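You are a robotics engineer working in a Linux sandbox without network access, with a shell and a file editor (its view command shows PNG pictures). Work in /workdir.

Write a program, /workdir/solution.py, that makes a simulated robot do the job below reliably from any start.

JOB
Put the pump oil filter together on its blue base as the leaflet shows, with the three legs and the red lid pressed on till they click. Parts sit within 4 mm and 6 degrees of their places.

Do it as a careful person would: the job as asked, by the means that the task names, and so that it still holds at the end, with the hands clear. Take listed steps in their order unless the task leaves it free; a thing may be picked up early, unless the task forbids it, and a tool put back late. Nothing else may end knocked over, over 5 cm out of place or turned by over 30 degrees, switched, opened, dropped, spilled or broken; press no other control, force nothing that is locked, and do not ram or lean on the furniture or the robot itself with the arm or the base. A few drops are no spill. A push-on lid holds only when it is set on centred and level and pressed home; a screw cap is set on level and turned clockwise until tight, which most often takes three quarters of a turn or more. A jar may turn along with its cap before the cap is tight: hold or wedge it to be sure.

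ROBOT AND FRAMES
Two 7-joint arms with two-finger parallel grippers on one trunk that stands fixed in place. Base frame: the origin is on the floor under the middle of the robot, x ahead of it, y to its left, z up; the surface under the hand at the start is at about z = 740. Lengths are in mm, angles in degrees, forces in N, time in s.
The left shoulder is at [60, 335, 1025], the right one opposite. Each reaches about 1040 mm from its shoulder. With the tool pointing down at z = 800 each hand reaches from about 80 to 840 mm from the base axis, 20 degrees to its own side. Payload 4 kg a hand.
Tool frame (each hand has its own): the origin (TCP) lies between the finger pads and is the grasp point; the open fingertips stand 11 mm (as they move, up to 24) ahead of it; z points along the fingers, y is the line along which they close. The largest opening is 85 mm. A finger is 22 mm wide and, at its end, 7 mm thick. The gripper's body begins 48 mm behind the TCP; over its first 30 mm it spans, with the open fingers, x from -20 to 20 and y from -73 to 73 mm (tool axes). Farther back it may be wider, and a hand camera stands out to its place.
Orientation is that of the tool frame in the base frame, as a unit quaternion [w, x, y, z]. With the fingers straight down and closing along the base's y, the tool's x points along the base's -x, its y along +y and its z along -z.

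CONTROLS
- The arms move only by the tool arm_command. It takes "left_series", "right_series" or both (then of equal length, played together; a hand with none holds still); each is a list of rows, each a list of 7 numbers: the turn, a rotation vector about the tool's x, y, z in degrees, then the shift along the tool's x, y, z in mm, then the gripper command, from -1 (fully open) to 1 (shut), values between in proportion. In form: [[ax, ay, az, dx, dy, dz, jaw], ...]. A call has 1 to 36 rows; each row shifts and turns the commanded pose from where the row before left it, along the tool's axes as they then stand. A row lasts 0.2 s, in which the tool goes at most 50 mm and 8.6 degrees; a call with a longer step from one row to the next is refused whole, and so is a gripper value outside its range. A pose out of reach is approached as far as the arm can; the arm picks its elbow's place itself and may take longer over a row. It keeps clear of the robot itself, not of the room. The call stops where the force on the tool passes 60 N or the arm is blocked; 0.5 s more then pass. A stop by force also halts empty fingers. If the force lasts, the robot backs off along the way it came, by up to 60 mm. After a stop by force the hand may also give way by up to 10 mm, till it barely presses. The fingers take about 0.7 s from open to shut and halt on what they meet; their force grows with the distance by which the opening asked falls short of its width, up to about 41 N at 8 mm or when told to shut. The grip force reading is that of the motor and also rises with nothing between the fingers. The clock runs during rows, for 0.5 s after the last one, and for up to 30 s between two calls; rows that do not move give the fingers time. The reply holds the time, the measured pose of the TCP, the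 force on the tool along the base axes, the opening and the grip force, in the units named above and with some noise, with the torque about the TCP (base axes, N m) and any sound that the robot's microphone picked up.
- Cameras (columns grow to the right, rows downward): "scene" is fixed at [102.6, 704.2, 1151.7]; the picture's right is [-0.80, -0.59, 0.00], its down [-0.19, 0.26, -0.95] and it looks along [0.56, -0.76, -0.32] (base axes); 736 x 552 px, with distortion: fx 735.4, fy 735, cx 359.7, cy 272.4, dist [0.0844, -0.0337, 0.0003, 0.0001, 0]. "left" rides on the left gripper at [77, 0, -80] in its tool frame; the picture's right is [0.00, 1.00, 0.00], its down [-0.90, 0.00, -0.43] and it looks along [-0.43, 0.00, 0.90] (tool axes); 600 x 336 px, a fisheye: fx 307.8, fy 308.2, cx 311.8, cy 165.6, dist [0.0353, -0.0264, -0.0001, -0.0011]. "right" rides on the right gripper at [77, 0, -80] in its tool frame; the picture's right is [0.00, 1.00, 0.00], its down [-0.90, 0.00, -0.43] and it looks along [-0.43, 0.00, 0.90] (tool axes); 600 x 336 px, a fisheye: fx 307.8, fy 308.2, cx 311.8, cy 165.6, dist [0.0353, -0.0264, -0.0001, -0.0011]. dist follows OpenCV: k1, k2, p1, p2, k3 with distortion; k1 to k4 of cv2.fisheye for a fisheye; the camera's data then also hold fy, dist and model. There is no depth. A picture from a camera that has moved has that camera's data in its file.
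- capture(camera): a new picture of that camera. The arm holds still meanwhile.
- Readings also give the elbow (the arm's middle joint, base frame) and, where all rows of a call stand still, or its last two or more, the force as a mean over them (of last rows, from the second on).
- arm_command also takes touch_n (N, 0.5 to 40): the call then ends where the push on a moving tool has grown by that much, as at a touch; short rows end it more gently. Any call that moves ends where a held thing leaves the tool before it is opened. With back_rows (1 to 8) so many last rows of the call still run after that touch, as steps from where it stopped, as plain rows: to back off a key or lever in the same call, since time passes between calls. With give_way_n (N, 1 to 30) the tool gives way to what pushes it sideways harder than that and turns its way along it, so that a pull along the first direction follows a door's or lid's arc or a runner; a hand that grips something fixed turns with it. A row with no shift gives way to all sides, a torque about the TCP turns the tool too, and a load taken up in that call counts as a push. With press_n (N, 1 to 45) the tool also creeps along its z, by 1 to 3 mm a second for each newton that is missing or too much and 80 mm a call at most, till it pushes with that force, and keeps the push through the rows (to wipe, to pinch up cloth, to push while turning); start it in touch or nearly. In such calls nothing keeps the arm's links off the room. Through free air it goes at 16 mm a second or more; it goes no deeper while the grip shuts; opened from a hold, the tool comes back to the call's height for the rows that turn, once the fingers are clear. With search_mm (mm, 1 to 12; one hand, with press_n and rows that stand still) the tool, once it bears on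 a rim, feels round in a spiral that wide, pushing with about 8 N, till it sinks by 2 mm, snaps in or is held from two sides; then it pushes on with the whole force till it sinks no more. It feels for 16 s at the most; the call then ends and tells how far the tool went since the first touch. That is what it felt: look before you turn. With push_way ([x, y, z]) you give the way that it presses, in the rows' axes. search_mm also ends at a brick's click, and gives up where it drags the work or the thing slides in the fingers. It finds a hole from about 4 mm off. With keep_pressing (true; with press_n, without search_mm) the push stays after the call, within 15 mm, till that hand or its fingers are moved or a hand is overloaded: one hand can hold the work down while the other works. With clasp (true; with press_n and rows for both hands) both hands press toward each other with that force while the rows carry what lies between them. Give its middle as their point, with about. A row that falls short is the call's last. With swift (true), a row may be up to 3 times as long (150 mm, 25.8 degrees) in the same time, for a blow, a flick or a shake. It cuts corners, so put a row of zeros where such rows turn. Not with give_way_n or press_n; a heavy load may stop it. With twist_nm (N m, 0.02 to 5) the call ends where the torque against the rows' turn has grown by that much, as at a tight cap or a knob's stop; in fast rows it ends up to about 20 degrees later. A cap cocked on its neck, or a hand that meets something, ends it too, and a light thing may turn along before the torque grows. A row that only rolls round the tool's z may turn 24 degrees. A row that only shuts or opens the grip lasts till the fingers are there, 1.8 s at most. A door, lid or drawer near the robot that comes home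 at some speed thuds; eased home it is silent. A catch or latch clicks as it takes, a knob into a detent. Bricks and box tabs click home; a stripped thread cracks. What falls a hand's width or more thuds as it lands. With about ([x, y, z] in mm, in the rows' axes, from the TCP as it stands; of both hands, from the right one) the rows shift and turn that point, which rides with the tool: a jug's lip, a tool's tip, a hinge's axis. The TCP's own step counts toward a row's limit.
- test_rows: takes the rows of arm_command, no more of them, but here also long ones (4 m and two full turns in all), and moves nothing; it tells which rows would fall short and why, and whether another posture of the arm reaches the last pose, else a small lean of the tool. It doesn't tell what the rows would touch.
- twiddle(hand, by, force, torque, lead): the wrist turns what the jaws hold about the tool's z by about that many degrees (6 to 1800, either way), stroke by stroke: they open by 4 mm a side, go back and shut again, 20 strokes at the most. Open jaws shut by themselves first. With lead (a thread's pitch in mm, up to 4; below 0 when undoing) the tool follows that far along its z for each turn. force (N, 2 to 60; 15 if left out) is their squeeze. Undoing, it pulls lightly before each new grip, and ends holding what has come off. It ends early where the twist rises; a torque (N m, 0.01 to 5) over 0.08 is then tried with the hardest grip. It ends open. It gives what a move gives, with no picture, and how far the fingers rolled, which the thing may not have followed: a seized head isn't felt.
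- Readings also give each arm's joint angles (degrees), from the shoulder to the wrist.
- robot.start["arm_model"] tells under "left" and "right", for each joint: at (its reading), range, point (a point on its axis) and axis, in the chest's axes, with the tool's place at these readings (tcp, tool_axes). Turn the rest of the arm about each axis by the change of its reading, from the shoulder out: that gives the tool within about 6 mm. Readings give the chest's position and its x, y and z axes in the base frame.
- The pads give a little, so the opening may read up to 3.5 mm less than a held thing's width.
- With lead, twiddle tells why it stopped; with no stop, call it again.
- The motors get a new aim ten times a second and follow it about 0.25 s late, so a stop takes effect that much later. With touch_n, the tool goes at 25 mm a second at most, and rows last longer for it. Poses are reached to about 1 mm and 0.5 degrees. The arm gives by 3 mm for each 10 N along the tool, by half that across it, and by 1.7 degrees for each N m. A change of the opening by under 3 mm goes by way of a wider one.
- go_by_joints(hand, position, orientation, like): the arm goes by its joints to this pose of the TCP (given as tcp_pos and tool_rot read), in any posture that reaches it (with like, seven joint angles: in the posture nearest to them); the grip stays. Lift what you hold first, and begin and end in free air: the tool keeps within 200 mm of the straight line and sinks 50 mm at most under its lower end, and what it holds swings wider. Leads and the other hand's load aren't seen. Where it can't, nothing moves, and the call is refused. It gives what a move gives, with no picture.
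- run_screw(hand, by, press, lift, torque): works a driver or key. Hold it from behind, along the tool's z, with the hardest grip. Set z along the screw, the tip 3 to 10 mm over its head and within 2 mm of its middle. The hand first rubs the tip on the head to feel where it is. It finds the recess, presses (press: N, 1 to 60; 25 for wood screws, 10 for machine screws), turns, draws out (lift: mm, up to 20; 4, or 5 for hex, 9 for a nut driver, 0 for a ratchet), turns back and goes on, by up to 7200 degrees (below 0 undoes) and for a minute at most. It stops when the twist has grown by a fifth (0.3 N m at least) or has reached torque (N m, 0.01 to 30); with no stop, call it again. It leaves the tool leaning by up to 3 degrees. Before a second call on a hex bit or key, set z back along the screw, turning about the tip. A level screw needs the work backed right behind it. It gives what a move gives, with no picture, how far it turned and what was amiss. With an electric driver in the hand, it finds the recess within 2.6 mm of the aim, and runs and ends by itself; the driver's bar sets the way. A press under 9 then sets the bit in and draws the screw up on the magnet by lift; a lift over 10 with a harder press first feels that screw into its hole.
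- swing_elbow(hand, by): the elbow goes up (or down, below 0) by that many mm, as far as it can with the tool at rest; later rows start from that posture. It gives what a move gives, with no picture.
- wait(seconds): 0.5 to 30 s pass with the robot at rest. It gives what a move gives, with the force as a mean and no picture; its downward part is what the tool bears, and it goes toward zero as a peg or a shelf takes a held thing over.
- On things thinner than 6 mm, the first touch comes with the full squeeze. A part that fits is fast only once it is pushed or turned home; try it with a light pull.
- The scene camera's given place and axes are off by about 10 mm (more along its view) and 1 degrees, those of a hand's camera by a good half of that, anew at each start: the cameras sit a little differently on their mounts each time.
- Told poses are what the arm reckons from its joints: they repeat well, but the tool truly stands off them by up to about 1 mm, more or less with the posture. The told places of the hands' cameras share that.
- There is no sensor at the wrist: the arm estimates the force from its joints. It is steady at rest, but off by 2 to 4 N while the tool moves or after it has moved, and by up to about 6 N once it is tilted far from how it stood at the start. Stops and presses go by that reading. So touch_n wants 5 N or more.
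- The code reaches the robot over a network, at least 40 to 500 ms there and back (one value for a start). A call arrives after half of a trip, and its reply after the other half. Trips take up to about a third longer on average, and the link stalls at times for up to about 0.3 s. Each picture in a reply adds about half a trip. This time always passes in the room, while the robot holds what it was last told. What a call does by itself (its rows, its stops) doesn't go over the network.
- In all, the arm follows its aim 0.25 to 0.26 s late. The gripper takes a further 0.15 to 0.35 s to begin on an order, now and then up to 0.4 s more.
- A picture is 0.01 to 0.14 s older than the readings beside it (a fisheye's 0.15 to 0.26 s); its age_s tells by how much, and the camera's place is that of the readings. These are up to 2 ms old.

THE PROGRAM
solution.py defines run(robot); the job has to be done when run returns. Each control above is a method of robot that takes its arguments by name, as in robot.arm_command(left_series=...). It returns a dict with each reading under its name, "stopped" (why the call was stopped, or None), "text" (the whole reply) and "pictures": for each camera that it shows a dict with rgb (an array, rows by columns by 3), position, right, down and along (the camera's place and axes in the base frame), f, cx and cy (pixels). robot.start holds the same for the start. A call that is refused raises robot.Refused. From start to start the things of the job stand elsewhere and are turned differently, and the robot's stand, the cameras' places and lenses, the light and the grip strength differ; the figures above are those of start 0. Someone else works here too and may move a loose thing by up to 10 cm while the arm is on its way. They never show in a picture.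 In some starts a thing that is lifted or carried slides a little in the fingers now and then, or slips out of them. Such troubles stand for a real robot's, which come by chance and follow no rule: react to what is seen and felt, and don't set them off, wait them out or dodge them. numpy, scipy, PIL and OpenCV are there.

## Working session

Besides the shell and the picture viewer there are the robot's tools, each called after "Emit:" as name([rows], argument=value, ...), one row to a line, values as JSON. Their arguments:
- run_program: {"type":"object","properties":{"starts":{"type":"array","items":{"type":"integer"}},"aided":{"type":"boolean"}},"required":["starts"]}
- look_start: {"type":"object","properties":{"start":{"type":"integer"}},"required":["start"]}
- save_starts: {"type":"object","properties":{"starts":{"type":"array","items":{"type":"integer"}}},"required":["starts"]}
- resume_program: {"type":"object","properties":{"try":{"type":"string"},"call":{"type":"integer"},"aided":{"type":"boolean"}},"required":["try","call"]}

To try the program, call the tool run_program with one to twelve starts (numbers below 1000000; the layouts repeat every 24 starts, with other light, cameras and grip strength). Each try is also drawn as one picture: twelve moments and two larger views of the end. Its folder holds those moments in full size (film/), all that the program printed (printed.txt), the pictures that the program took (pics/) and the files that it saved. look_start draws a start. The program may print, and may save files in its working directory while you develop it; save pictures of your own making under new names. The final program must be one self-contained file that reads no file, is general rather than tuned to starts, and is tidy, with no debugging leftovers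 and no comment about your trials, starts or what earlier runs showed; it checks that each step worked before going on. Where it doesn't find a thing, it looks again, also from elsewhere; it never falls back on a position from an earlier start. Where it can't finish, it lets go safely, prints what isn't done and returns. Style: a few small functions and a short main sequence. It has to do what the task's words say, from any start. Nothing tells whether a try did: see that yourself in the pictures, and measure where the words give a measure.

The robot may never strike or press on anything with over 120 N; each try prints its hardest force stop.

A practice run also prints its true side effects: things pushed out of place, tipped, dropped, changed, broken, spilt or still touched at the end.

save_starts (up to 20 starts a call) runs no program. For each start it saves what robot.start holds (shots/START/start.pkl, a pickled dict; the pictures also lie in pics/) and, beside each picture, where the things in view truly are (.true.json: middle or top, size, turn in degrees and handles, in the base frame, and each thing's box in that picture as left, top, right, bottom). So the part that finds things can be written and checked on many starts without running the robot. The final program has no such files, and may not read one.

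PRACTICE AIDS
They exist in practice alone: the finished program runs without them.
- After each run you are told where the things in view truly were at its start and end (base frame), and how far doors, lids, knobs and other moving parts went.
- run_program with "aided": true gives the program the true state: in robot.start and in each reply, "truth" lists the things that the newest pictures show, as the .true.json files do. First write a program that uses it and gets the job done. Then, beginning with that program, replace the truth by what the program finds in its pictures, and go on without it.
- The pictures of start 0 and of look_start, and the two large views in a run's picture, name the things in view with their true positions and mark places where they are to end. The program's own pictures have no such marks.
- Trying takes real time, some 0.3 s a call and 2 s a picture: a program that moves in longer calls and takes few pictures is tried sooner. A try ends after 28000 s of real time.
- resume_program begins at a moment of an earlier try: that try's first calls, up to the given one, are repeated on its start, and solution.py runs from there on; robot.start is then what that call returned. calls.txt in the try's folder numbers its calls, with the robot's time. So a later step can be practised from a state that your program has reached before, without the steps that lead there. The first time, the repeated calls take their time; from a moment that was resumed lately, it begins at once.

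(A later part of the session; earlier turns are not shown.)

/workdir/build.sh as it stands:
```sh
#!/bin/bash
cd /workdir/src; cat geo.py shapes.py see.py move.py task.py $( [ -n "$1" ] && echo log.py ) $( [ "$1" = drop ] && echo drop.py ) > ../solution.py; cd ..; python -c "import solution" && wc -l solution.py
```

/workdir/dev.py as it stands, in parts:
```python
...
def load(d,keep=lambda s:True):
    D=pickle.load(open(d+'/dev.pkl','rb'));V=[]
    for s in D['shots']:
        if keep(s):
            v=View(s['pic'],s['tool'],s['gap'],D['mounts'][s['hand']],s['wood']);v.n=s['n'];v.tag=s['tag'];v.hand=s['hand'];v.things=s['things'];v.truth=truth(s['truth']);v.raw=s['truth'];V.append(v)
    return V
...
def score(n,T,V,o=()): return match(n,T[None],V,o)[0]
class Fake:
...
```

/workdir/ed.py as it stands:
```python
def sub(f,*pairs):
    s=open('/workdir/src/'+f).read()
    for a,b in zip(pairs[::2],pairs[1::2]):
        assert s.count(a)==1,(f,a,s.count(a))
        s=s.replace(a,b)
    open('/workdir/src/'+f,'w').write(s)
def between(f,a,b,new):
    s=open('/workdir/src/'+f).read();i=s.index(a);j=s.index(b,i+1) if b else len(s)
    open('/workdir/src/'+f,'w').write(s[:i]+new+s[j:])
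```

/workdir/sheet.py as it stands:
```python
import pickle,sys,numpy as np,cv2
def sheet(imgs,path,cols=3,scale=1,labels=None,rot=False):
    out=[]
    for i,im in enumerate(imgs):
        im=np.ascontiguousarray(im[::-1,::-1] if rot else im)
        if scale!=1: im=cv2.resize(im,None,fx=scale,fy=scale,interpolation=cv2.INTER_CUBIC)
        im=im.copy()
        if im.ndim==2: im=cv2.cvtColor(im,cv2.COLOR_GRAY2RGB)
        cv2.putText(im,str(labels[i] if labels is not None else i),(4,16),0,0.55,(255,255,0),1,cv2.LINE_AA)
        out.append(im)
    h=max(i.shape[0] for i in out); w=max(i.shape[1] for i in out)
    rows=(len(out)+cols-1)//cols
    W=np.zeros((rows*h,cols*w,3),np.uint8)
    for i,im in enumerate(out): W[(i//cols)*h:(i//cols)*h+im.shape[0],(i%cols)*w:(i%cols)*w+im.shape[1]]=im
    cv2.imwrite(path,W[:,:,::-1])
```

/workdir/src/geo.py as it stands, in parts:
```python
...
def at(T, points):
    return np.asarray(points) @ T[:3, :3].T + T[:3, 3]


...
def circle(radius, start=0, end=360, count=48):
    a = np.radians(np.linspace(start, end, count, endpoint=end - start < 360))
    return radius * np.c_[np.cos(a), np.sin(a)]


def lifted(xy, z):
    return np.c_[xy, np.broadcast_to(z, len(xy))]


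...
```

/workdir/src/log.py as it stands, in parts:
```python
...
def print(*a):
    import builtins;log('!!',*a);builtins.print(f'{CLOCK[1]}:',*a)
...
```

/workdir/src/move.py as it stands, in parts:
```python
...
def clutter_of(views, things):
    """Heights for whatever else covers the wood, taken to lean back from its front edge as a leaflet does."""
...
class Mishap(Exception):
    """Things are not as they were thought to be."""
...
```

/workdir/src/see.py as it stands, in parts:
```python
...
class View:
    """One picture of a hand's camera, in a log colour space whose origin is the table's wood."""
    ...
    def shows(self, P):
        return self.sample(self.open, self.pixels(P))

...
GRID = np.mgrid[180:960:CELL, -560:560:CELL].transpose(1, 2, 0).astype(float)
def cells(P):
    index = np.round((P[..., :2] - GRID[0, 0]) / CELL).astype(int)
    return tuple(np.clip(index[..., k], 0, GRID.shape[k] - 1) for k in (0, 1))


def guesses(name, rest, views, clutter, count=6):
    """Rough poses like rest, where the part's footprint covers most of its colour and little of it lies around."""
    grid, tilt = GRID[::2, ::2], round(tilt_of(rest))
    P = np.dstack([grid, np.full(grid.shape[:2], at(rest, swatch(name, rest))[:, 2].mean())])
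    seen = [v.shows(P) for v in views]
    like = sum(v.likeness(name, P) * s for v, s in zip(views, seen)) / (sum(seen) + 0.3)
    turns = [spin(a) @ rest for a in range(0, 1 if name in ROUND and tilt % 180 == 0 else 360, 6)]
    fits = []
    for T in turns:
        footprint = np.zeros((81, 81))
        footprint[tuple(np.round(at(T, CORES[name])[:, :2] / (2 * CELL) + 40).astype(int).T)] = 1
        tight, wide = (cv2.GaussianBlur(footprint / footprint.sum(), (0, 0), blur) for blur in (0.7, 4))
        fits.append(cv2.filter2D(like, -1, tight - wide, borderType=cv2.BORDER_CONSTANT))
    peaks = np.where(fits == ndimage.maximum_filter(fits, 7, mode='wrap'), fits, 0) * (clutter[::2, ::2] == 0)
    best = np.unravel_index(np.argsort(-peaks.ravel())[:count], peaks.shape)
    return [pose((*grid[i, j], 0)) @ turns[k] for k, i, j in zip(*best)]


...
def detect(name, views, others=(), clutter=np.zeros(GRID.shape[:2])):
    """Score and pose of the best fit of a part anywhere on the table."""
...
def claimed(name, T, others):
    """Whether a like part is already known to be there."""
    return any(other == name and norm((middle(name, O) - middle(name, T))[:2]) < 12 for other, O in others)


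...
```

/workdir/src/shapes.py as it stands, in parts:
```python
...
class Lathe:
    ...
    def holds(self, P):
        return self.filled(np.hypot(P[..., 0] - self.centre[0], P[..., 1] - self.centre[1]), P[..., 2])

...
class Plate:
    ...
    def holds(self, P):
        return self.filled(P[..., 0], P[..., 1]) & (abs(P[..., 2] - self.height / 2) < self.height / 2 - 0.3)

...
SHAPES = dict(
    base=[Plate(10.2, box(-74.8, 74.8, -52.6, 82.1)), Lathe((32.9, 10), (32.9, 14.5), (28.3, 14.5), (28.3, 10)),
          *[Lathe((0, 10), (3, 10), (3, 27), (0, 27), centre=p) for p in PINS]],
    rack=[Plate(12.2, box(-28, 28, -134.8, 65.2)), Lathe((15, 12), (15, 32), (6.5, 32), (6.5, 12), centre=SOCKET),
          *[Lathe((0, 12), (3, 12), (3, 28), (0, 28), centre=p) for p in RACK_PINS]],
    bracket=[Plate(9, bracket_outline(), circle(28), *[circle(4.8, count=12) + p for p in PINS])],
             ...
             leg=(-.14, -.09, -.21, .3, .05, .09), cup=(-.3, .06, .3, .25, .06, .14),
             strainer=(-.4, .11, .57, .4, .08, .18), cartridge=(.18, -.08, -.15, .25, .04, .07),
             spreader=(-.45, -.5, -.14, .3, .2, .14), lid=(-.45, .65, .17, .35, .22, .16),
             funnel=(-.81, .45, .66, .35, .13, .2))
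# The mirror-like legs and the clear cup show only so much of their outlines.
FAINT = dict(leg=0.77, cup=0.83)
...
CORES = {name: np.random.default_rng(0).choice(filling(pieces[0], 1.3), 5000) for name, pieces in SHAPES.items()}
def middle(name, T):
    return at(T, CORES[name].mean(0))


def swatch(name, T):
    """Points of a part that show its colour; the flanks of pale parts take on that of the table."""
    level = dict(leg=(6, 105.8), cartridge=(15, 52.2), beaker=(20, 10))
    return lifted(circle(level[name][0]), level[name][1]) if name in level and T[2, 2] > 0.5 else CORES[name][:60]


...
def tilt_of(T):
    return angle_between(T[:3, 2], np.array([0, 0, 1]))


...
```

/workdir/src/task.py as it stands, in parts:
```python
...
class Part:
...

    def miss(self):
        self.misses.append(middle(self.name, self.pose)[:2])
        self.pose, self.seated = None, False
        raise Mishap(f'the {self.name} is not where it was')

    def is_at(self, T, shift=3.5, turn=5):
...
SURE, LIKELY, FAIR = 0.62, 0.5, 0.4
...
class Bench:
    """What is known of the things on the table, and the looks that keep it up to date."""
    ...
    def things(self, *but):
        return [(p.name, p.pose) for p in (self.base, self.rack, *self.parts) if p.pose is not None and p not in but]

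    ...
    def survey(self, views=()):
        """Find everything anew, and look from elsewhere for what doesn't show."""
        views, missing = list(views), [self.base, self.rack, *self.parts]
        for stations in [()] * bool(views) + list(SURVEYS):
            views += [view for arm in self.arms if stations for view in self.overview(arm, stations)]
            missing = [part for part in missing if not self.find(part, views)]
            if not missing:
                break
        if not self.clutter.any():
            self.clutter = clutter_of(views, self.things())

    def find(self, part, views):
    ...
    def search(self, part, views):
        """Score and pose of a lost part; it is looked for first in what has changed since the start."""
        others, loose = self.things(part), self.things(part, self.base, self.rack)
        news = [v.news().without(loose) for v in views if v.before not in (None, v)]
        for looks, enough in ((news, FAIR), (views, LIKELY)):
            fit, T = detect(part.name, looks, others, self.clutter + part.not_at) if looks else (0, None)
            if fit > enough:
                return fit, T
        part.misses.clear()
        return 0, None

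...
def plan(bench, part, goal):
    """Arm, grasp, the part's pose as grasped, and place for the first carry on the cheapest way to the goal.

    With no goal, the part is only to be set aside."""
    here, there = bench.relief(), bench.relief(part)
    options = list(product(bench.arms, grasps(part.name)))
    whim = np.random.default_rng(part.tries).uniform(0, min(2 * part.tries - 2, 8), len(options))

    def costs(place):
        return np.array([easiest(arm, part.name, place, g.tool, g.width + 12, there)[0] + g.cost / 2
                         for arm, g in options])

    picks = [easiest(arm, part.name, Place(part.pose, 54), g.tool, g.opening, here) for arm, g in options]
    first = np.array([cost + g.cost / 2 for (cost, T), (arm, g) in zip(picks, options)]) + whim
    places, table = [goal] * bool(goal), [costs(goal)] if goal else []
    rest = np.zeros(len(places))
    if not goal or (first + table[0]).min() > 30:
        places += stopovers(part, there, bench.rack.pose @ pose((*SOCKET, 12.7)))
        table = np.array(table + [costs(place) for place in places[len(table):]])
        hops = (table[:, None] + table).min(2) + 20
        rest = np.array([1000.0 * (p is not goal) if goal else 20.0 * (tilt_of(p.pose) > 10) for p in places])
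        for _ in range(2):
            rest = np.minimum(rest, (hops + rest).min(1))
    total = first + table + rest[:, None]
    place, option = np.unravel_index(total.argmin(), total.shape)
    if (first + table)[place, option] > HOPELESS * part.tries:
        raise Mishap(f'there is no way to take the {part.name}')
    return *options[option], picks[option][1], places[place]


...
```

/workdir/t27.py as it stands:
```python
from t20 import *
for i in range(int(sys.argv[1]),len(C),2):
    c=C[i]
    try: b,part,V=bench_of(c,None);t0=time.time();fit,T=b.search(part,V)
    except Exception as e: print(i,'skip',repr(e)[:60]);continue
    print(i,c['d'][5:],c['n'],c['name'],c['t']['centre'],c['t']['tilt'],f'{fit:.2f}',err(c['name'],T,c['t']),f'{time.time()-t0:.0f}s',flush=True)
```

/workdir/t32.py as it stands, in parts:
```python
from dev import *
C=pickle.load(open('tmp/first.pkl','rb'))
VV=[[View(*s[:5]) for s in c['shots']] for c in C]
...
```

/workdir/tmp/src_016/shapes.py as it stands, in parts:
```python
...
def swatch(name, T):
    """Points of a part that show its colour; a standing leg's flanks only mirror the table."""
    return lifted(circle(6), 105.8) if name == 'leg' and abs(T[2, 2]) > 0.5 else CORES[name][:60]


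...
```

```bash
cd /workdir && cat > e.py <<'E'
from ed import *
sub('shapes.py',
'''    """Points of a part that show its colour; the flanks of pale parts take on that of the table."""
    level = dict(leg=(6, 105.8), cartridge=(15, 52.2), beaker=(20, 10))
    return lifted(circle(level[name][0]), level[name][1]) if name in level and T[2, 2] > 0.5 else CORES[name][:60]
''','''    """Points of a part that show its colour; a standing leg's flanks only mirror the table."""
    return lifted(circle(6), FACES['leg']) if name == 'leg' and abs(T[2, 2]) > 0.5 else CORES[name][:60]
''',
'''# The mirror-like legs and''','''# Pale flanks take on the table's colour; at these heights such a part shows its own from above.
FACES = dict(leg=105.8, cartridge=52.2, beaker=10)
# The mirror-like legs and''',
"cartridge=(.18, -.08, -.15, .25, .04, .07)","cartridge=(.14, -.08, -.14, .27, .04, .07)")
sub('see.py',
'''    P = np.dstack([grid, np.full(grid.shape[:2], at(rest, swatch(name, rest))[:, 2].mean())])
''','''    level = at(rest, (0, 0, FACES[name])) if name in FACES and tilt == 0 else middle(name, rest)
    P = np.dstack([grid, np.full(grid.shape[:2], level[2])])
''')
sub('task.py',
'''    def miss(self):
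        self.misses.append(middle(self.name, self.pose)[:2])
        self.pose, self.seated = None, False
        raise Mishap(f'the {self.name} is not where it was')
''','''    def miss(self, how='is not where it was'):
        self.misses.append(middle(self.name, self.pose)[:2])
        self.pose, self.seated = None, False
        raise Mishap(f'the {self.name} {how}')
''',
'''        raise Mishap(f'there is no way to take the {part.name}')
''','''        part.miss('cannot be taken where it seems to be')
''',
'''        if not self.clutter.any():
''','''        if not self.clutter.any() or any(self.clutter[cells(middle(*thing))] for thing in self.things()):
''',
'''        for looks, enough in ((news, FAIR), (views, LIKELY)):
            fit, T = detect(part.name, looks, others, self.clutter + part.not_at) if looks else (0, None)
''','''        for looks, barred, enough in ((news, 1, FAIR), (views, 1, LIKELY), (views, 0, SURE)):
            fit, T = detect(part.name, looks, others, barred * self.clutter + part.not_at) if looks else (0, None)
''')
E
python e.py && cat > t34.py <<'E'
from dev import *
C=pickle.load(open('tmp/first.pkl','rb'))
for c in C[int(sys.argv[1])::2]:
    V=[View(*s[:5]) for s in c['shots']];b=Bench(Fake());s='';t0=time.time()
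    for p in (b.base,b.rack,*b.parts):
        ok=b.find(p,V)
        if p.name=='rack': s+=f' rack{ok:d}';continue
        tr=[T for n,T in c['truth'] if n==p.name]
        if not ok: s+=f' {p.name[:4]}:NONE';continue
        e=min(norm((p.pose-T)[:2,3]) for T in tr) if tr else -1
        f=score(p.name,p.pose,[v for v in V if v.shows(at(p.pose,CORES[p.name][:60])).mean()>.3],b.things(p))
        s+=f' {p.name[:4]}:{f:.2f}'+(f'!!{e:.0f}t{tilt_of(p.pose):.0f}' if e>3 or tilt_of(p.pose)>3 else '')
    print(c['d'][14:],s,f'{time.time()-t0:.0f}s',flush=True)
E
export OMP_NUM_THREADS=1; (python t34.py 0 > tmp/t34_0.txt 2>&1 &) ; timeout 560 python t34.py 1 > tmp/t34_1.txt 2>&1; sleep 5; cat tmp/t34_0.txt tmp/t34_1.txt
```

```text
109  base:0.88 rack1 beak:0.76 leg:0.72 leg:0.73 leg:0.72 brac:0.85 cup:0.85 stra:0.85 cart:0.85 spre:0.88 lid:0.84 funn:0.87 16s
101  base:0.89 rack1 beak:0.78 leg:0.73 leg:0.66 leg:0.72 brac:0.88 cup:0.87 stra:0.86 cart:0.81 spre:0.87 lid:0.82 funn:0.80 16s
61  base:0.87 rack1 beak:0.71 leg:0.69 leg:0.68 leg:0.73 brac:0.82 cup:0.80 stra:0.88 cart:0.84 spre:0.88 lid:0.83 funn:0.86 21s
59  base:0.88 rack1 beak:0.79 leg:0.73 leg:0.69 leg:0.76 brac:0.88 cup:0.83 stra:0.82 cart:0.78 spre:0.79 lid:0.78 funn:0.83 15s
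57  base:0.89 rack1 beak:0.83 leg:0.73 leg:0.65 leg:0.77 brac:0.85 cup:0.82 stra:0.82 cart:0.81 spre:0.89 lid:0.83 funn:0.84 19s
55  base:0.89 rack1 beak:0.77 leg:0.67 leg:0.65 leg:0.75 brac:0.86 cup:0.83 stra:0.82 cart:0.76 spre:0.88 lid:0.83 funn:0.82 18s
53  base:0.90 rack1 beak:0.76 leg:0.72 leg:0.67 leg:0.73 brac:0.88 cup:0.86 stra:0.86 cart:0.81 spre:0.87 lid:0.83 funn:0.79 15s
51  base:0.89 rack1 beak:0.83 leg:0.72 leg:0.63 leg:0.79 brac:0.89 cup:0.83 stra:0.73 cart:0.79 spre:0.90 lid:0.84 funn:0.85 16s
49  base:0.89 rack1 beak:0.81 leg:0.71 leg:0.71 leg:0.82 brac:0.89 cup:0.84 stra:0.86 cart:0.83 spre:0.87 lid:0.82 funn:0.79 17s
47  base:0.86 rack1 beak:0.81 leg:0.70 leg:0.61 leg:0.62 brac:0.89 cup:0.76 stra:0.82 cart:0.74 spre:0.87 lid:0.76 funn:0.81 27s
45  base:0.89 rack1 beak:0.77 leg:0.72 leg:0.74 leg:0.71 brac:0.88 cup:0.84 stra:0.87 cart:0.80 spre:0.89 lid:0.84 funn:0.90 15s
43  base:0.89 rack1 beak:0.81 leg:0.85 leg:0.74 leg:0.70 brac:0.90 cup:0.78 stra:0.77 cart:0.81 spre:0.86 lid:0.83 funn:0.83 15s
41  base:0.89 rack1 beak:0.76 leg:0.76 leg:0.71 leg:0.78 brac:0.88 cup:0.82 stra:0.85 cart:0.82 spre:0.90 lid:0.85 funn:0.87 17s
38  base:0.88 rack1 beak:0.83 leg:0.59 leg:0.64 leg:0.67 brac:0.83 cup:0.82 stra:0.81 cart:0.73 spre:0.84 lid:0.82 funn:0.54!!26t63 27s
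34  base:0.87 rack1 beak:0.72 leg:0.73 leg:0.77 leg:0.76 brac:0.72 cup:0.82 stra:0.79 cart:0.78 spre:0.85 lid:0.83 funn:0.65!!22t52 33s
31  base:0.89 rack1 beak:0.77 leg:0.66 leg:0.75 leg:0.78 brac:0.85 cup:0.85 stra:0.84 cart:0.77 spre:0.86 lid:0.83 funn:0.82 16s
39  base:0.88 rack1 beak:0.81 leg:0.71 leg:0.69 leg:0.81 brac:0.71 cup:0.82 stra:0.84 cart:0.84 spre:0.86 lid:0.82 funn:0.82 16s
35  base:0.89 rack1 beak:0.82 leg:0.72 leg:0.72 leg:0.81 brac:0.88 cup:0.82 stra:0.82 cart:0.81 spre:0.85 lid:0.82 funn:0.84 17s
29  base:0.89 rack1 beak:0.76 leg:0.67 leg:0.65 leg:0.70 brac:0.87 cup:0.84 stra:0.86 cart:0.79 spre:0.85 lid:0.80 funn:0.78 15s
9  base:0.87 rack1 beak:0.79 leg:0.64 leg:0.59 leg:0.76 brac:0.85 cup:0.77 stra:0.81 cart:0.75 spre:0.87 lid:0.83 funn:0.83 19s
7  base:0.90 rack1 beak:0.79 leg:0.67 leg:0.70 leg:0.78 brac:0.86 cup:0.84 stra:0.83 cart:0.77 spre:0.87 lid:0.83 funn:0.83 18s
5  base:0.90 rack1 beak:0.78 leg:0.70 leg:0.72 leg:0.78 brac:0.88 cup:0.85 stra:0.87 cart:0.79 spre:0.88 lid:0.84 funn:0.80 18s
14  base:0.89 rack1 beak:0.81 leg:0.69 leg:0.71 leg:0.73 brac:0.84 cup:0.80 stra:0.83 cart:0.76 spre:0.87 lid:0.84 funn:0.56!!26t63 24s
3  base:0.88 rack1 beak:0.85 leg:0.74 leg:0.70 leg:0.70 brac:0.88 cup:0.78 stra:0.74 cart:0.77 spre:0.85!!4t0 lid:0.83 funn:0.83 15s
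22  base:0.87 rack1 beak:0.75 leg:0.71 leg:0.71 leg:0.78 brac:0.87 cup:0.81 stra:0.83 cart:0.71 spre:0.83 lid:0.83 funn:0.82 20s
20  base:0.88 rack1 beak:0.65 leg:0.78 leg:0.68 leg:0.73 brac:0.88 cup:0.79 stra:0.87 cart:0.77 spre:0.87 lid:0.83 funn:0.84 19s
19  base:0.86 rack1 beak:0.79 leg:0.78 leg:0.64 leg:0.68 brac:0.89 cup:0.79 stra:0.76 cart:0.79 spre:0.86 lid:0.81 funn:0.82 17s
12  base:0.88 rack1 beak:0.77 leg:0.68 leg:0.69 leg:0.71 brac:0.87 cup:0.77 stra:0.80 cart:0.76 spre:0.84 lid:0.77 funn:0.84 17s
1  base:0.89 rack1 beak:0.80 leg:0.69 leg:0.72 leg:0.75 brac:0.89 cup:0.83 stra:0.85 cart:0.83 spre:0.89 lid:0.82 funn:0.79 18s
18  base:0.88 rack1 beak:0.80 leg:0.64 leg:0.60 leg:0.81 brac:0.87 cup:0.73 stra:0.86 cart:0.78 spre:0.87 lid:0.81 funn:0.66!!25t63 24s
106  base:0.88 rack1 beak:0.71 leg:0.68 leg:0.75 leg:0.75 brac:0.71 cup:0.78 stra:0.80 cart:0.74 spre:0.86 lid:0.84 funn:0.64!!19t48 34s
100  base:0.87 rack1 beak:0.80 leg:0.78 leg:0.65 leg:0.75 brac:0.88 cup:0.81 stra:0.82 cart:0.80 spre:0.88 lid:0.85 funn:0.78 15s
60  base:0.89 rack1 beak:0.79 leg:0.65 leg:0.78 leg:0.74 brac:0.88 cup:0.78 stra:0.81 cart:0.78 spre:0.88 lid:0.78 funn:0.86 17s
58  base:0.88 rack1 beak:0.76 leg:0.68 leg:0.67 leg:0.69 brac:0.71 cup:0.83 stra:0.82 cart:0.79 spre:0.86 lid:0.85 funn:0.64!!21t50 35s
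56  base:0.90 rack1 beak:0.78 leg:0.74 leg:0.73 leg:0.75 brac:0.78 cup:0.82 stra:0.82 cart:0.80 spre:0.89 lid:0.83 funn:0.85 15s
54  base:0.89 rack1 beak:0.83 leg:0.71 leg:0.68 leg:0.79 brac:0.83 cup:0.85 stra:0.84 cart:0.81 spre:0.89 lid:0.84 funn:0.87 17s
52  base:0.87 rack1 beak:0.77 leg:0.72 leg:0.63 leg:0.73 brac:0.88 cup:0.78 stra:0.83 cart:0.79 spre:0.88 lid:0.83 funn:0.80 16s
50  base:0.88 rack1 beak:0.70 leg:0.63 leg:0.69 leg:0.76 brac:0.81 cup:0.79 stra:0.84 cart:0.80 spre:0.88 lid:0.81 funn:0.84 21s
48  base:0.90 rack1 beak:0.83 leg:0.75 leg:0.70 leg:0.80 brac:0.79 cup:0.82 stra:0.87 cart:0.83 spre:0.87 lid:0.84 funn:0.84 18s
46  base:0.87 rack1 beak:0.75 leg:0.73 leg:0.67 leg:0.79 brac:0.87 cup:0.83 stra:0.84 cart:0.70 spre:0.84 lid:0.82 funn:0.81 19s
44  base:0.89 rack1 beak:0.65 leg:0.79 leg:0.70 leg:0.73 brac:0.88 cup:0.81 stra:0.48 cart:0.79 spre:0.87 lid:0.82 funn:0.85 18s
42  base:0.88 rack1 beak:0.81 leg:0.65 leg:0.65 leg:0.75 brac:0.88 cup:0.78 stra:0.85 cart:0.76 spre:0.87 lid:0.82 funn:0.66!!25t63 20s
40  base:0.87 rack1 beak:0.78 leg:0.74 leg:0.67 leg:0.69 brac:0.86 cup:0.76 stra:0.78 cart:0.76 spre:0.87 lid:0.81 funn:0.80 15s
36  base:0.87 rack1 beak:0.76 leg:0.66 leg:0.68 leg:0.70 brac:0.87 cup:0.76 stra:0.80 cart:0.75 spre:0.85 lid:0.76 funn:0.84 17s
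32  base:0.90 rack1 beak:0.77 leg:0.74 leg:0.75 leg:0.77 brac:0.80 cup:0.81 stra:0.82 cart:0.79 spre:0.88 lid:0.84 funn:0.86 15s
30  base:0.89 rack1 beak:0.71 leg:0.70 leg:0.71 leg:0.80 brac:0.83 cup:0.80 stra:0.84 cart:0.84 spre:0.89 lid:0.84 funn:0.85 19s
37  base:0.87 rack1 beak:0.74 leg:0.68 leg:0.75 leg:0.72 brac:0.83 cup:0.75 stra:0.88 cart:0.84 spre:0.87 lid:0.83 funn:0.84 19s
33  base:0.88 rack1 beak:0.82 leg:0.69 leg:0.58 leg:0.76 brac:0.86 cup:0.77 stra:0.83 cart:0.77 spre:0.88 lid:0.84 funn:0.84 24s
28  base:0.88 rack1 beak:0.80 leg:0.71 leg:0.62 leg:0.70 brac:0.88 cup:0.77 stra:0.81 cart:0.79 spre:0.88 lid:0.85 funn:0.77 19s
8  base:0.90 rack1 beak:0.78 leg:0.73 leg:0.74 leg:0.70 brac:0.79 cup:0.82 stra:0.83 cart:0.82 spre:0.88 lid:0.83 funn:0.85 17s
6  base:0.89 rack1 beak:0.72 leg:0.70 leg:0.64 leg:0.78 brac:0.84 cup:0.84 stra:0.83 cart:0.81 spre:0.88 lid:0.84 funn:0.86 20s
4  base:0.87 rack1 beak:0.76 leg:0.74 leg:0.59 leg:0.67 brac:0.88 cup:0.75 stra:0.81 cart:0.76 spre:0.87 lid:0.83 funn:0.80 19s
11  base:0.88 rack1 beak:0.80 leg:0.70 leg:0.67 leg:0.80 brac:0.87 cup:0.81 stra:0.85 cart:0.80 spre:0.86 lid:0.81 funn:0.85 15s
23  base:0.88 rack1 beak:0.85 leg:0.73 leg:0.65 leg:0.69 brac:0.90 cup:0.75 stra:0.82 cart:0.80 spre:0.89 lid:0.83 funn:0.82 24s
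21  base:0.90 rack1 beak:0.72 leg:0.64 leg:0.69 leg:0.69 brac:0.87 cup:0.77 stra:0.81 cart:0.77 spre:0.86 lid:0.82 funn:0.86 16s
2  base:0.85 rack1 beak:0.69 leg:0.63 leg:0.66 leg:0.70 brac:0.78 cup:0.80 stra:0.82 cart:0.77 spre:0.86 lid:0.78 funn:0.83 20s
17  base:0.89 rack1 beak:0.72 leg:0.68 leg:0.65 leg:0.70 brac:0.88 cup:0.79 stra:0.81 cart:0.79 spre:0.87 lid:0.81 funn:0.85 20s
10  base:0.88 rack1 beak:0.78 leg:0.75 leg:0.74 leg:0.76 brac:0.74 cup:0.84 stra:0.80 cart:0.80 spre:0.84 lid:0.85 funn:0.67!!21t49 31s
```

```bash
cd /workdir && for r in 021_start58 023_start106 020_start42 018_start38 018_start34; do echo $r; grep -E "funnel" runs/$r/log.txt | cut -c1-150 | head -8; done; tail -3 tmp/t34_0.txt | cut -c1-200
```

```text
021_start58
 32   86.7 detect 0.64 funnel@[583.6 217.4 741.9] t50.0 ERR[10.6  9.5 18.3] t52
100  265.4 settle 0.78 funnel@[582.5 216.6 745.3] t52.6 ERR[ 9.6  9.3 21.5] t52
100  265.4 settle 0.27 funnel@[611.6 261.3 777.9] t130.0 ERR[-5.6  0.9  0.4] t52
100  265.4 settle 0.42 funnel@[598.5 264.6 741.1] t30.1 ERR[14.7 10.5 18.7] t52
100  265.4 settle 0.78 funnel@[582.3 217.1 744.4] t51.8 ERR[ 9.6  9.5 20.7] t52
100  265.4 settle 0.23 funnel@[631.6 260.8 744.4] t63.0 ERR[ 6.8  1.1 20. ] t52
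100  265.4 CLOSER funnel@[582.5 216.6 745.3] t52.6 ERR[ 9.6  9.3 21.5] t52
100  265.4 == PLAN funnel left grasp [-5.4  0.  62. ] lean 37 head 46 to [731.5 180.5 752.7] t0
023_start106
 32   85.5 detect 0.66 funnel@[582.8 218.6 742.7] t49.1 ERR[ 9.8 10.3 19.1] t52
136  340.3 settle 0.78 funnel@[582.2 216.5 745.8] t52.8 ERR[ 9.4  9.2 22.1] t52
136  340.3 settle 0.28 funnel@[626.3 253.4 779.3] t130.9 ERR[1.1 1.2 1.4] t52
136  340.3 settle 0.42 funnel@[598.7 263.5 740.9] t29.6 ERR[15.4 10.2 18.6] t52
136  340.3 settle 0.78 funnel@[582.3 216.6 745.4] t52.5 ERR[ 9.4  9.2 21.7] t52
136  340.3 settle 0.29 funnel@[623.4 256.9 744.4] t63.0 ERR[ 1.7 -4.8 20. ] t52
136  340.3 CLOSER funnel@[582.3 216.6 745.4] t52.5 ERR[ 9.4  9.2 21.7] t52
136  340.3 == PLAN funnel left grasp [-5.4  0.  62. ] lean 36 head 46 to [730.8 180.7 752.7] t0
020_start42
 32   78.4 detect 0.66 funnel@[436.  162.5 744.4] t63.0 ERR[ 2.6  5.7 31. ] t63
 87  208.6 recheck 0.65 funnel@[435.6 162.7 744.4] t63.0 ERR[ 2.2  5.9 31. ] t63 moved [-0.5  0.2 -0. ]
147  347.3 recheck 0.65 funnel@[435.9 162.6 744.4] t63.0 ERR[ 2.7  5.8 31. ] t63 moved [ 0.3 -0.  -0. ]
169  401.2 settle 0.71 funnel@[435.1 161.7 744.4] t63.0 ERR[ 1.3  4.9 31. ] t63
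169  401.2 settle 0.18 funnel@[434.4 224.1 769.8] t117.0 ERR[-12.4   6.9  10.4] t63
169  401.2 settle 0.23 funnel@[450.3 207.7 740. ] t0.0 ERR[10.3 20.7 31. ] t63
169  401.2 settle 0.71 funnel@[435.1 161.7 744.4] t63.0 ERR[ 1.3  4.9 31. ] t63
169  401.2 settle 0.23 funnel@[451.9 236.6 744.4] t63.0 ERR[ 4.6 19.4 31. ] t63
018_start38
 32   80.8 detect 0.54 funnel@[500.6 289.6 744.4] t63.0 ERR[-7.5  9.6 26. ] t63
 89  224.2 recheck 0.53 funnel@[500.7 289.6 744.4] t63.0 ERR[-7.4  9.6 26. ] t63 moved [ 0.1 -0.  -0. ]
 89  224.2 detect 0.24 funnel@[504.9 -83.2 740. ] t0.0 ERR[  24.9 -388.2   26. ] t63
 89  224.2 detect 0.53 funnel@[500.7 289.5 744.4] t63.0 ERR[-7.3  9.5 26. ] t63
126  323.9 settle 0.68 funnel@[499.1 288.6 744.4] t63.0 ERR[-8.8  8.9 26. ] t63
126  323.9 settle 0.27 funnel@[436.  339.9 744.4] t63.0 ERR[-15.8  10.1  26. ] t63
126  323.9 settle 0.25 funnel@[430.4 335.7 779.8] t117.0 ERR[-21.3   6.1  15.4] t63
126  323.9 settle 0.23 funnel@[466.2 322.6 740. ] t0.0 ERR[-13.8  17.6  26. ] t63
018_start34
 32   89.7 detect 0.65 funnel@[583.4 217.2 743.1] t52.0 ERR[10.2 10.  19.4] t52
108  300.1 recheck 0.37 funnel@[576.9 202.8 743.1] t52.0 ERR[23.2  5.  27.4] t53 moved [ -6.6 -14.4   0. ]
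108  300.1 detect 0.62 funnel@[596.6 211.6 743.8] t54.0 ERR[-8.7 10.8 28. ] t53
149  431.5 settle 0.78 funnel@[596.5 210.8 743.8] t53.9 ERR[-8.9  9.9 28. ] t53
149  431.5 settle 0.24 funnel@[551.6 241.9 743.8] t54.0 ERR[ 0.8 -5.7 28. ] t53
149  431.5 settle 0.28 funnel@[565.6 251.3 776.8] t126.0 ERR[15.1  4.6  9.1] t53
149  431.5 settle 0.28 funnel@[563.1 237.7 740. ] t0.0 ERR[-14.9  13.7  28. ] t53
149  431.5 CLOSER funnel@[596.5 210.8 743.8] t53.9 ERR[-8.9  9.9 28. ] t53
12  base:0.88 rack1 beak:0.77 leg:0.68 leg:0.69 leg:0.71 brac:0.87 cup:0.77 stra:0.80 cart:0.76 spre:0.84 lid:0.77 funn:0.84 17s
1  base:0.89 rack1 beak:0.80 leg:0.69 leg:0.72 leg:0.75 brac:0.89 cup:0.83 stra:0.85 cart:0.83 spre:0.89 lid:0.82 funn:0.79 18s
18  base:0.88 rack1 beak:0.80 leg:0.64 leg:0.60 leg:0.81 brac:0.87 cup:0.73 stra:0.86 cart:0.78 spre:0.87 lid:0.81 funn:0.66!!25t63 24s
```

```bash
cd /workdir && export OMP_NUM_THREADS=1; tail -1 tmp/t34_0.txt | cut -c1-200; pgrep -fa t34; python mkbench.py 34 018 020 021 023 | tail -1; (python t27.py 0 > tmp/t27_0.txt 2>&1 &) ; (python t27.py 1 > tmp/t27_1.txt 2>&1 &); sleep 480; sort -n tmp/t27_0.txt tmp/t27_1.txt
```

```text
15  base:0.86 rack1 beak:0.79 leg:0.62 leg:0.62 leg:0.78 brac:0.70 cup:0.78 stra:0.81 cart:0.78 spre:0.85 lid:0.84 funn:0.81 20s
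63 023_start109 60 6 leg [627.0, 308.0, 748.0] 90
0 018_start30 46 beaker [621.0, 87.0, 768.0] 90 0.82    1 t 90 3s
1 018_start30 137 leg [643.0, 117.0, 748.0] 90 0.68    4 t 90 5s
2 018_start30 194 funnel [619.0, 128.0, 757.0] 62 0.71   12 t 63 4s
3 018_start30 323 funnel [515.0, -240.0, 757.0] 63 0.61   17 t 63 4s
4 018_start31 95 leg [321.0, -315.0, 748.0] 90 0.72    3 t 90 2s
5 018_start31 173 cup [552.0, -136.0, 783.0] 0 0.85    1 t  0 3s
6 018_start31 210 strainer [594.0, -136.0, 745.0] 0 0.84    0 t  0 1s
7 018_start32 61 bracket [401.0, 122.0, 744.0] 0 0.82   28 t  0 5s
8 018_start32 61 leg [723.0, 105.0, 748.0] 90 0.61    5 t 90 3s
9 018_start32 240 cartridge [318.0, 286.0, 762.0] 90 0.72    1 t 90 2s
10 018_start32 307 cartridge [570.0, 324.0, 766.0] 0 0.72    1 t  0 10s
11 018_start34 96 bracket [591.0, 216.0, 744.0] 0 0.63   24 t  0 3s
12 018_start34 96 funnel [578.0, 224.0, 760.0] 53 0.43   17 t 63 4s
13 018_start34 96 leg [617.0, 374.0, 748.0] 90 0.68    1 t 90 3s
14 018_start34 172 bracket [591.0, 206.0, 744.0] 0 0.87   18 t  0 2s
15 018_start34 239 bracket [563.0, 29.0, 755.0] 8 0.78   30 t  0 8s
16 018_start34 239 lid [515.0, 96.0, 754.0] 0 0.83    1 t  0 1s
17 018_start36 40 beaker [767.0, 439.0, 779.0] 0 0.84    0 t  0 1s
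18 018_start36 96 leg [504.0, 315.0, 748.0] 90 0.62    5 t 90 2s
19 018_start36 263 funnel [577.0, 388.0, 757.0] 62 0.57   12 t 63 4s
20 018_start38 139 funnel [620.0, 242.0, 757.0] 62 0.58   13 t 63 5s
21 018_start40 73 funnel [450.0, 160.0, 757.0] 62 0.62   17 t 63 3s
22 018_start40 73 leg [606.0, 121.0, 748.0] 90 0.70    1 t 90 3s
23 018_start40 132 leg [664.0, 45.0, 801.0] 0 0.69    0 t  0 4s
24 018_start40 172 bracket [517.0, 19.0, 744.0] 0 0.87   24 t  0 2s
25 018_start40 226 strainer [438.0, -125.0, 745.0] 0 0.79    0 t  0 1s
26 018_start41 94 leg [712.0, 65.0, 748.0] 90 0.68    3 t 90 3s
27 018_start41 181 cup [716.0, -111.0, 783.0] 0 0.81    1 t  0 1s
28 018_start41 236 cartridge [510.0, -148.0, 766.0] 0 0.81    1 t  0 1s
29 020_start42 75 bracket [403.0, 117.0, 744.0] 0 0.88   28 t  0 5s
30 020_start42 75 leg [663.0, 197.0, 754.0] 98 0.63    6 t 90 5s
31 020_start42 135 spreader [728.0, -224.0, 745.0] 0 0.88    1 t  0 4s
32 020_start42 135 leg [634.0, 52.0, 812.0] 0 0.81    0 t  0 5s
33 020_start42 194 bracket [498.0, 59.0, 744.0] 0 0.89    3 t  0 2s
34 020_start42 249 strainer [621.0, -153.0, 745.0] 0 0.87    0 t  0 1s
35 020_start43 70 bracket [483.0, 65.0, 744.0] 0 0.90   28 t  0 4s
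36 020_start43 70 leg [732.0, -90.0, 812.0] 0 0.80    1 t  0 4s
37 020_start43 112 leg [756.0, -70.0, 759.0] 90 0.57   14 t 90 5s
38 020_start43 215 bracket [605.0, -79.0, 755.0] 6 0.80   28 t  0 11s
39 020_start44 91 leg [624.0, 89.0, 758.0] 80 0.65    3 t 80 6s
40 020_start44 230 lid [637.0, -157.0, 754.0] 0 0.82    1 t  0 1s
41 020_start45 46 beaker [611.0, 1035.0, 768.0] 90 0.00 None 9s
42 020_start46 62 leg [654.0, 105.0, 801.0] 0 0.76    1 t  0 4s
43 020_start46 137 bracket [563.0, 14.0, 751.0] 7 0.87   28 t  7 5s
44 020_start46 196 strainer [677.0, -291.0, 745.0] 0 0.82    1 t  0 1s
45 020_start47 42 beaker [566.0, 178.0, 779.0] 0 0.81    1 t  0 1s
46 020_start47 83 leg [742.0, 33.0, 760.0] 89 0.61    5 t 89 6s
47 020_start47 198 bracket [428.0, 38.0, 744.0] 0 0.88    2 t  0 1s
48 020_start48 60 bracket [427.0, -50.0, 744.0] 0 0.85   28 t  0 5s
49 020_start48 60 leg [669.0, 109.0, 801.0] 0 0.75    1 t  0 3s
50 020_start48 127 funnel [464.0, -169.0, 757.0] 62 0.73   13 t 63 3s
51 020_start48 154 bracket [475.0, -46.0, 744.0] 180 0.88   21 t  0 2s
52 020_start49 88 leg [676.0, 146.0, 748.0] 90 0.65    1 t 90 4s
53 020_start49 252 funnel [618.0, 150.0, 757.0] 62 0.76   12 t 63 2s
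54 021_start52 145 cartridge [476.0, -198.0, 766.0] 0 0.79    0 t  0 1s
55 021_start53 133 strainer [702.0, 221.0, 745.0] 0 0.87    0 t  0 1s
56 021_start55 138 strainer [590.0, -150.0, 745.0] 0 0.86    1 t  0 1s
57 021_start55 138 lid [634.0, -96.0, 754.0] 0 0.83    0 t  0 1s
58 023_start101 36 bracket [445.0, 60.0, 744.0] 0 0.87   28 t  0 2s
59 023_start101 36 cartridge [579.0, -124.0, 766.0] 0 0.81    1 t  0 3s
60 023_start106 36 beaker [545.0, 427.0, 779.0] 0 0.72    2 t  0 9s
61 023_start106 36 bracket [593.0, 217.0, 744.0] 0 0.76   26 t  0 12s
62 023_start109 60 bracket [491.0, 348.0, 744.0] 0 0.83   28 t  0 4s
63 023_start109 60 leg [627.0, 308.0, 748.0] 90 0.70    1 t 90 3s
```

```bash
cd /workdir && export OMP_NUM_THREADS=1; cat > t35.py <<'E'
from dev import *
C=pickle.load(open('tmp/first.pkl','rb'))
for c in C[:3]:
    V=[View(*s[:5]) for s in c['shots']];b=Bench(Fake());b.overview=lambda a,s:[]
    b.survey(V);part=b.parts[7];true=part.pose;n0=(b.clutter>0).sum()
    part.pose=None;b.clutter=clutter_of(V,b.things());n1=(b.clutter>0).sum();under=b.clutter[cells(middle('cartridge',true))]
    t0=time.time();b.survey(V)
    print(c['d'],n0,n1,under,(b.clutter>0).sum(),part.pose is not None and norm(part.pose-true),f'{time.time()-t0:.0f}s',flush=True)
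    # false positives with the true part barred
    s=''
    for p in b.parts:
        if p.name=='leg' and p is not b.parts[1]: continue
        here=norm(GRID-middle(p.name,p.pose)[:2],axis=2)<50
        s+=f" {p.name[:4]} "+'/'.join(f"{detect(p.name,V,b.things(p),k*b.clutter+here)[0]:.2f}" for k in (1,0))
    print(s,flush=True)
E
timeout 570 python t35.py
```

```text
runs/023_start109 32938 32938 0.0 32938 0.0 10s
 beak 0.35/0.35 leg 0.33/0.38 brac 0.28/0.28 cup 0.37/0.37 stra 0.00/0.00 cart 0.60/0.60 spre 0.00/0.00 lid 0.24/0.30 funn 0.28/0.21
runs/023_start106 27505 27505 0.0 27505 0.0 12s
 beak 0.59/0.43 leg 0.51/0.36 brac 0.29/0.29 cup 0.25/0.25 stra 0.00/0.00 cart 0.56/0.56 spre 0.00/0.43 lid 0.28/0.28 funn 0.35/0.24
runs/023_start101 24033 24033 0.0 24033 0.0 8s
 beak 0.50/0.45 leg 0.41/0.35 brac 0.29/0.29 cup 0.42/0.42 stra 0.00/0.00 cart 0.45/0.40 spre 0.00/0.32 lid 0.21/0.23 funn 0.37/0.26
```

```bash
cd /workdir && export OMP_NUM_THREADS=1; cat > t36.py <<'E'
from dev import *
C=pickle.load(open('tmp/first.pkl','rb'))
for c in C[int(sys.argv[1]):16:2]:
    V=[View(*s[:5]) for s in c['shots']];b=Bench(Fake());b.overview=lambda a,s:[]
    b.survey(V);s='';u=''
    for p in b.parts:
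        if p.name=='leg' and p is not b.parts[1]: continue
        u+=f" {p.name[:4]}:{int(clutter_of(V,b.things(p))[cells(middle(p.name,p.pose))]>0)}"
        if p.name not in('beaker','leg','cartridge'): continue
        here=norm(GRID-middle(p.name,p.pose)[:2],axis=2)<50
        f,T=detect(p.name,V,b.things(p),b.clutter+here)
        if f>.45:
            n,O=min(b.things(),key=lambda t:norm((middle(*t)-middle(p.name,T))[:2]))
            P=at(T,CORES[p.name][:500]);ins=np.sum([q.holds(at(inv(X),P)) for m,X in b.things(p) for q in SHAPES[m]])/500
            s+=f" | {p.name[:4]} {f:.2f} t{tilt_of(T):.0f} z{middle(p.name,T)[2]:.0f} near {n} {norm((middle(n,O)-middle(p.name,T))[:2]):.0f} in {ins:.2f}"
    print(c['d'][14:],u,s,flush=True)
E
(python t36.py 0 > tmp/t36_0.txt 2>&1 &) ; timeout 560 python t36.py 1; sleep 10; cat tmp/t36_0.txt
```

```text
106  beak:1 leg:0 brac:0 cup:1 stra:1 cart:0 spre:1 lid:1 funn:0  | beak 0.59 t0 z770 near beaker 343 in 0.00 | leg 0.51 t90 z748 near leg 206 in 0.00 | cart 0.56 t90 z762 near beaker 376 in 0.00
100  beak:1 leg:0 brac:0 cup:1 stra:1 cart:0 spre:1 lid:1 funn:1  | cart 0.52 t7 z769 near beaker 3 in 0.01
60  beak:1 leg:0 brac:0 cup:1 stra:1 cart:0 spre:1 lid:1 funn:1  | beak 0.48 t90 z768 near funnel 460 in 0.00 | leg 0.49 t90 z748 near beaker 148 in 0.00
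58  beak:1 leg:0 brac:0 cup:0 stra:1 cart:0 spre:1 lid:1 funn:0  | beak 0.59 t0 z770 near beaker 342 in 0.00 | leg 0.58 t90 z748 near leg 235 in 0.00
56  beak:1 leg:0 brac:0 cup:0 stra:1 cart:0 spre:1 lid:1 funn:1 
54  beak:1 leg:0 brac:0 cup:1 stra:1 cart:0 spre:1 lid:1 funn:0  | beak 0.65 t90 z768 near funnel 422 in 0.00 | cart 0.56 t90 z762 near funnel 425 in 0.00
52  beak:1 leg:0 brac:0 cup:1 stra:1 cart:0 spre:1 lid:1 funn:1  | beak 0.51 t0 z770 near beaker 242 in 0.00 | leg 0.55 t90 z748 near beaker 207 in 0.00 | cart 0.52 t7 z772 near beaker 4 in 0.01
50  beak:1 leg:0 brac:0 cup:1 stra:1 cart:0 spre:1 lid:1 funn:0  | beak 0.54 t0 z770 near beaker 407 in 0.00 | leg 0.49 t90 z748 near beaker 152 in 0.00
109  beak:1 leg:0 brac:0 cup:0 stra:1 cart:0 spre:1 lid:1 funn:1  | cart 0.60 t90 z772 near beaker 10 in 0.07
101  beak:1 leg:0 brac:0 cup:0 stra:1 cart:0 spre:1 lid:1 funn:1  | beak 0.50 t90 z768 near funnel 365 in 0.00
61  beak:1 leg:0 brac:0 cup:0 stra:1 cart:0 spre:1 lid:1 funn:1  | cart 0.46 t0 z766 near beaker 6 in 0.12
59  beak:0 leg:0 brac:0 cup:1 stra:1 cart:0 spre:1 lid:1 funn:1  | beak 0.55 t0 z770 near bracket 504 in 0.00 | leg 0.63 t90 z748 near funnel 137 in 0.00
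57  beak:1 leg:0 brac:0 cup:0 stra:1 cart:0 spre:1 lid:1 funn:0  | beak 0.47 t0 z770 near beaker 441 in 0.00 | leg 0.54 t90 z748 near beaker 398 in 0.00 | cart 0.46 t90 z772 near beaker 8 in 0.07
55  beak:1 leg:0 brac:0 cup:0 stra:1 cart:0 spre:1 lid:1 funn:1  | leg 0.58 t90 z748 near leg 212 in 0.00
53  beak:1 leg:0 brac:0 cup:1 stra:1 cart:0 spre:1 lid:1 funn:1 
51  beak:1 leg:0 brac:0 cup:0 stra:1 cart:0 spre:1 lid:1 funn:1  | cart 0.51 t0 z766 near beaker 6 in 0.13
```

```bash
cd /workdir && cat > e.py <<'E'
from ed import *
sub('see.py',
'''    """Whether a like part is already known to be there."""
    return any(other == name and norm((middle(name, O) - middle(name, T))[:2]) < 12 for other, O in others)
''','''    """Whether a like part, or the beaker, which other pale parts resemble, is already known to be there."""
    alike = [middle(other, O) for other, O in others if other in (name, 'beaker')]
    return any(norm((place - middle(name, T)) * (1, 1, 0.5)) < 12 for place in alike)
''')
E
python e.py && export OMP_NUM_THREADS=1 && sed -i 's/:16:2\]/:8:2]/' t36.py && (python t36.py 0 > tmp/t36_0.txt 2>&1 &) ; timeout 400 python t36.py 1; sleep 10; cat tmp/t36_0.txt; ./build.sh dev
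```

```text
106  beak:1 leg:0 brac:0 cup:1 stra:1 cart:0 spre:1 lid:1 funn:0  | beak 0.59 t0 z770 near beaker 343 in 0.00 | leg 0.51 t90 z748 near leg 206 in 0.00 | cart 0.56 t90 z762 near beaker 376 in 0.00
100  beak:1 leg:0 brac:0 cup:1 stra:1 cart:0 spre:1 lid:1 funn:1 
60  beak:1 leg:0 brac:0 cup:1 stra:1 cart:0 spre:1 lid:1 funn:1  | beak 0.48 t90 z768 near funnel 460 in 0.00 | leg 0.49 t90 z748 near beaker 148 in 0.00
58  beak:1 leg:0 brac:0 cup:0 stra:1 cart:0 spre:1 lid:1 funn:0  | beak 0.59 t0 z770 near beaker 342 in 0.00 | leg 0.58 t90 z748 near leg 235 in 0.00
109  beak:1 leg:0 brac:0 cup:0 stra:1 cart:0 spre:1 lid:1 funn:1  | cart 0.46 t0 z776 near beaker 12 in 0.08
101  beak:1 leg:0 brac:0 cup:0 stra:1 cart:0 spre:1 lid:1 funn:1  | beak 0.50 t90 z768 near funnel 365 in 0.00
61  beak:1 leg:0 brac:0 cup:0 stra:1 cart:0 spre:1 lid:1 funn:1 
59  beak:0 leg:0 brac:0 cup:1 stra:1 cart:0 spre:1 lid:1 funn:1  | beak 0.55 t0 z770 near bracket 504 in 0.00 | leg 0.63 t90 z748 near funnel 137 in 0.00
1309 solution.py
```

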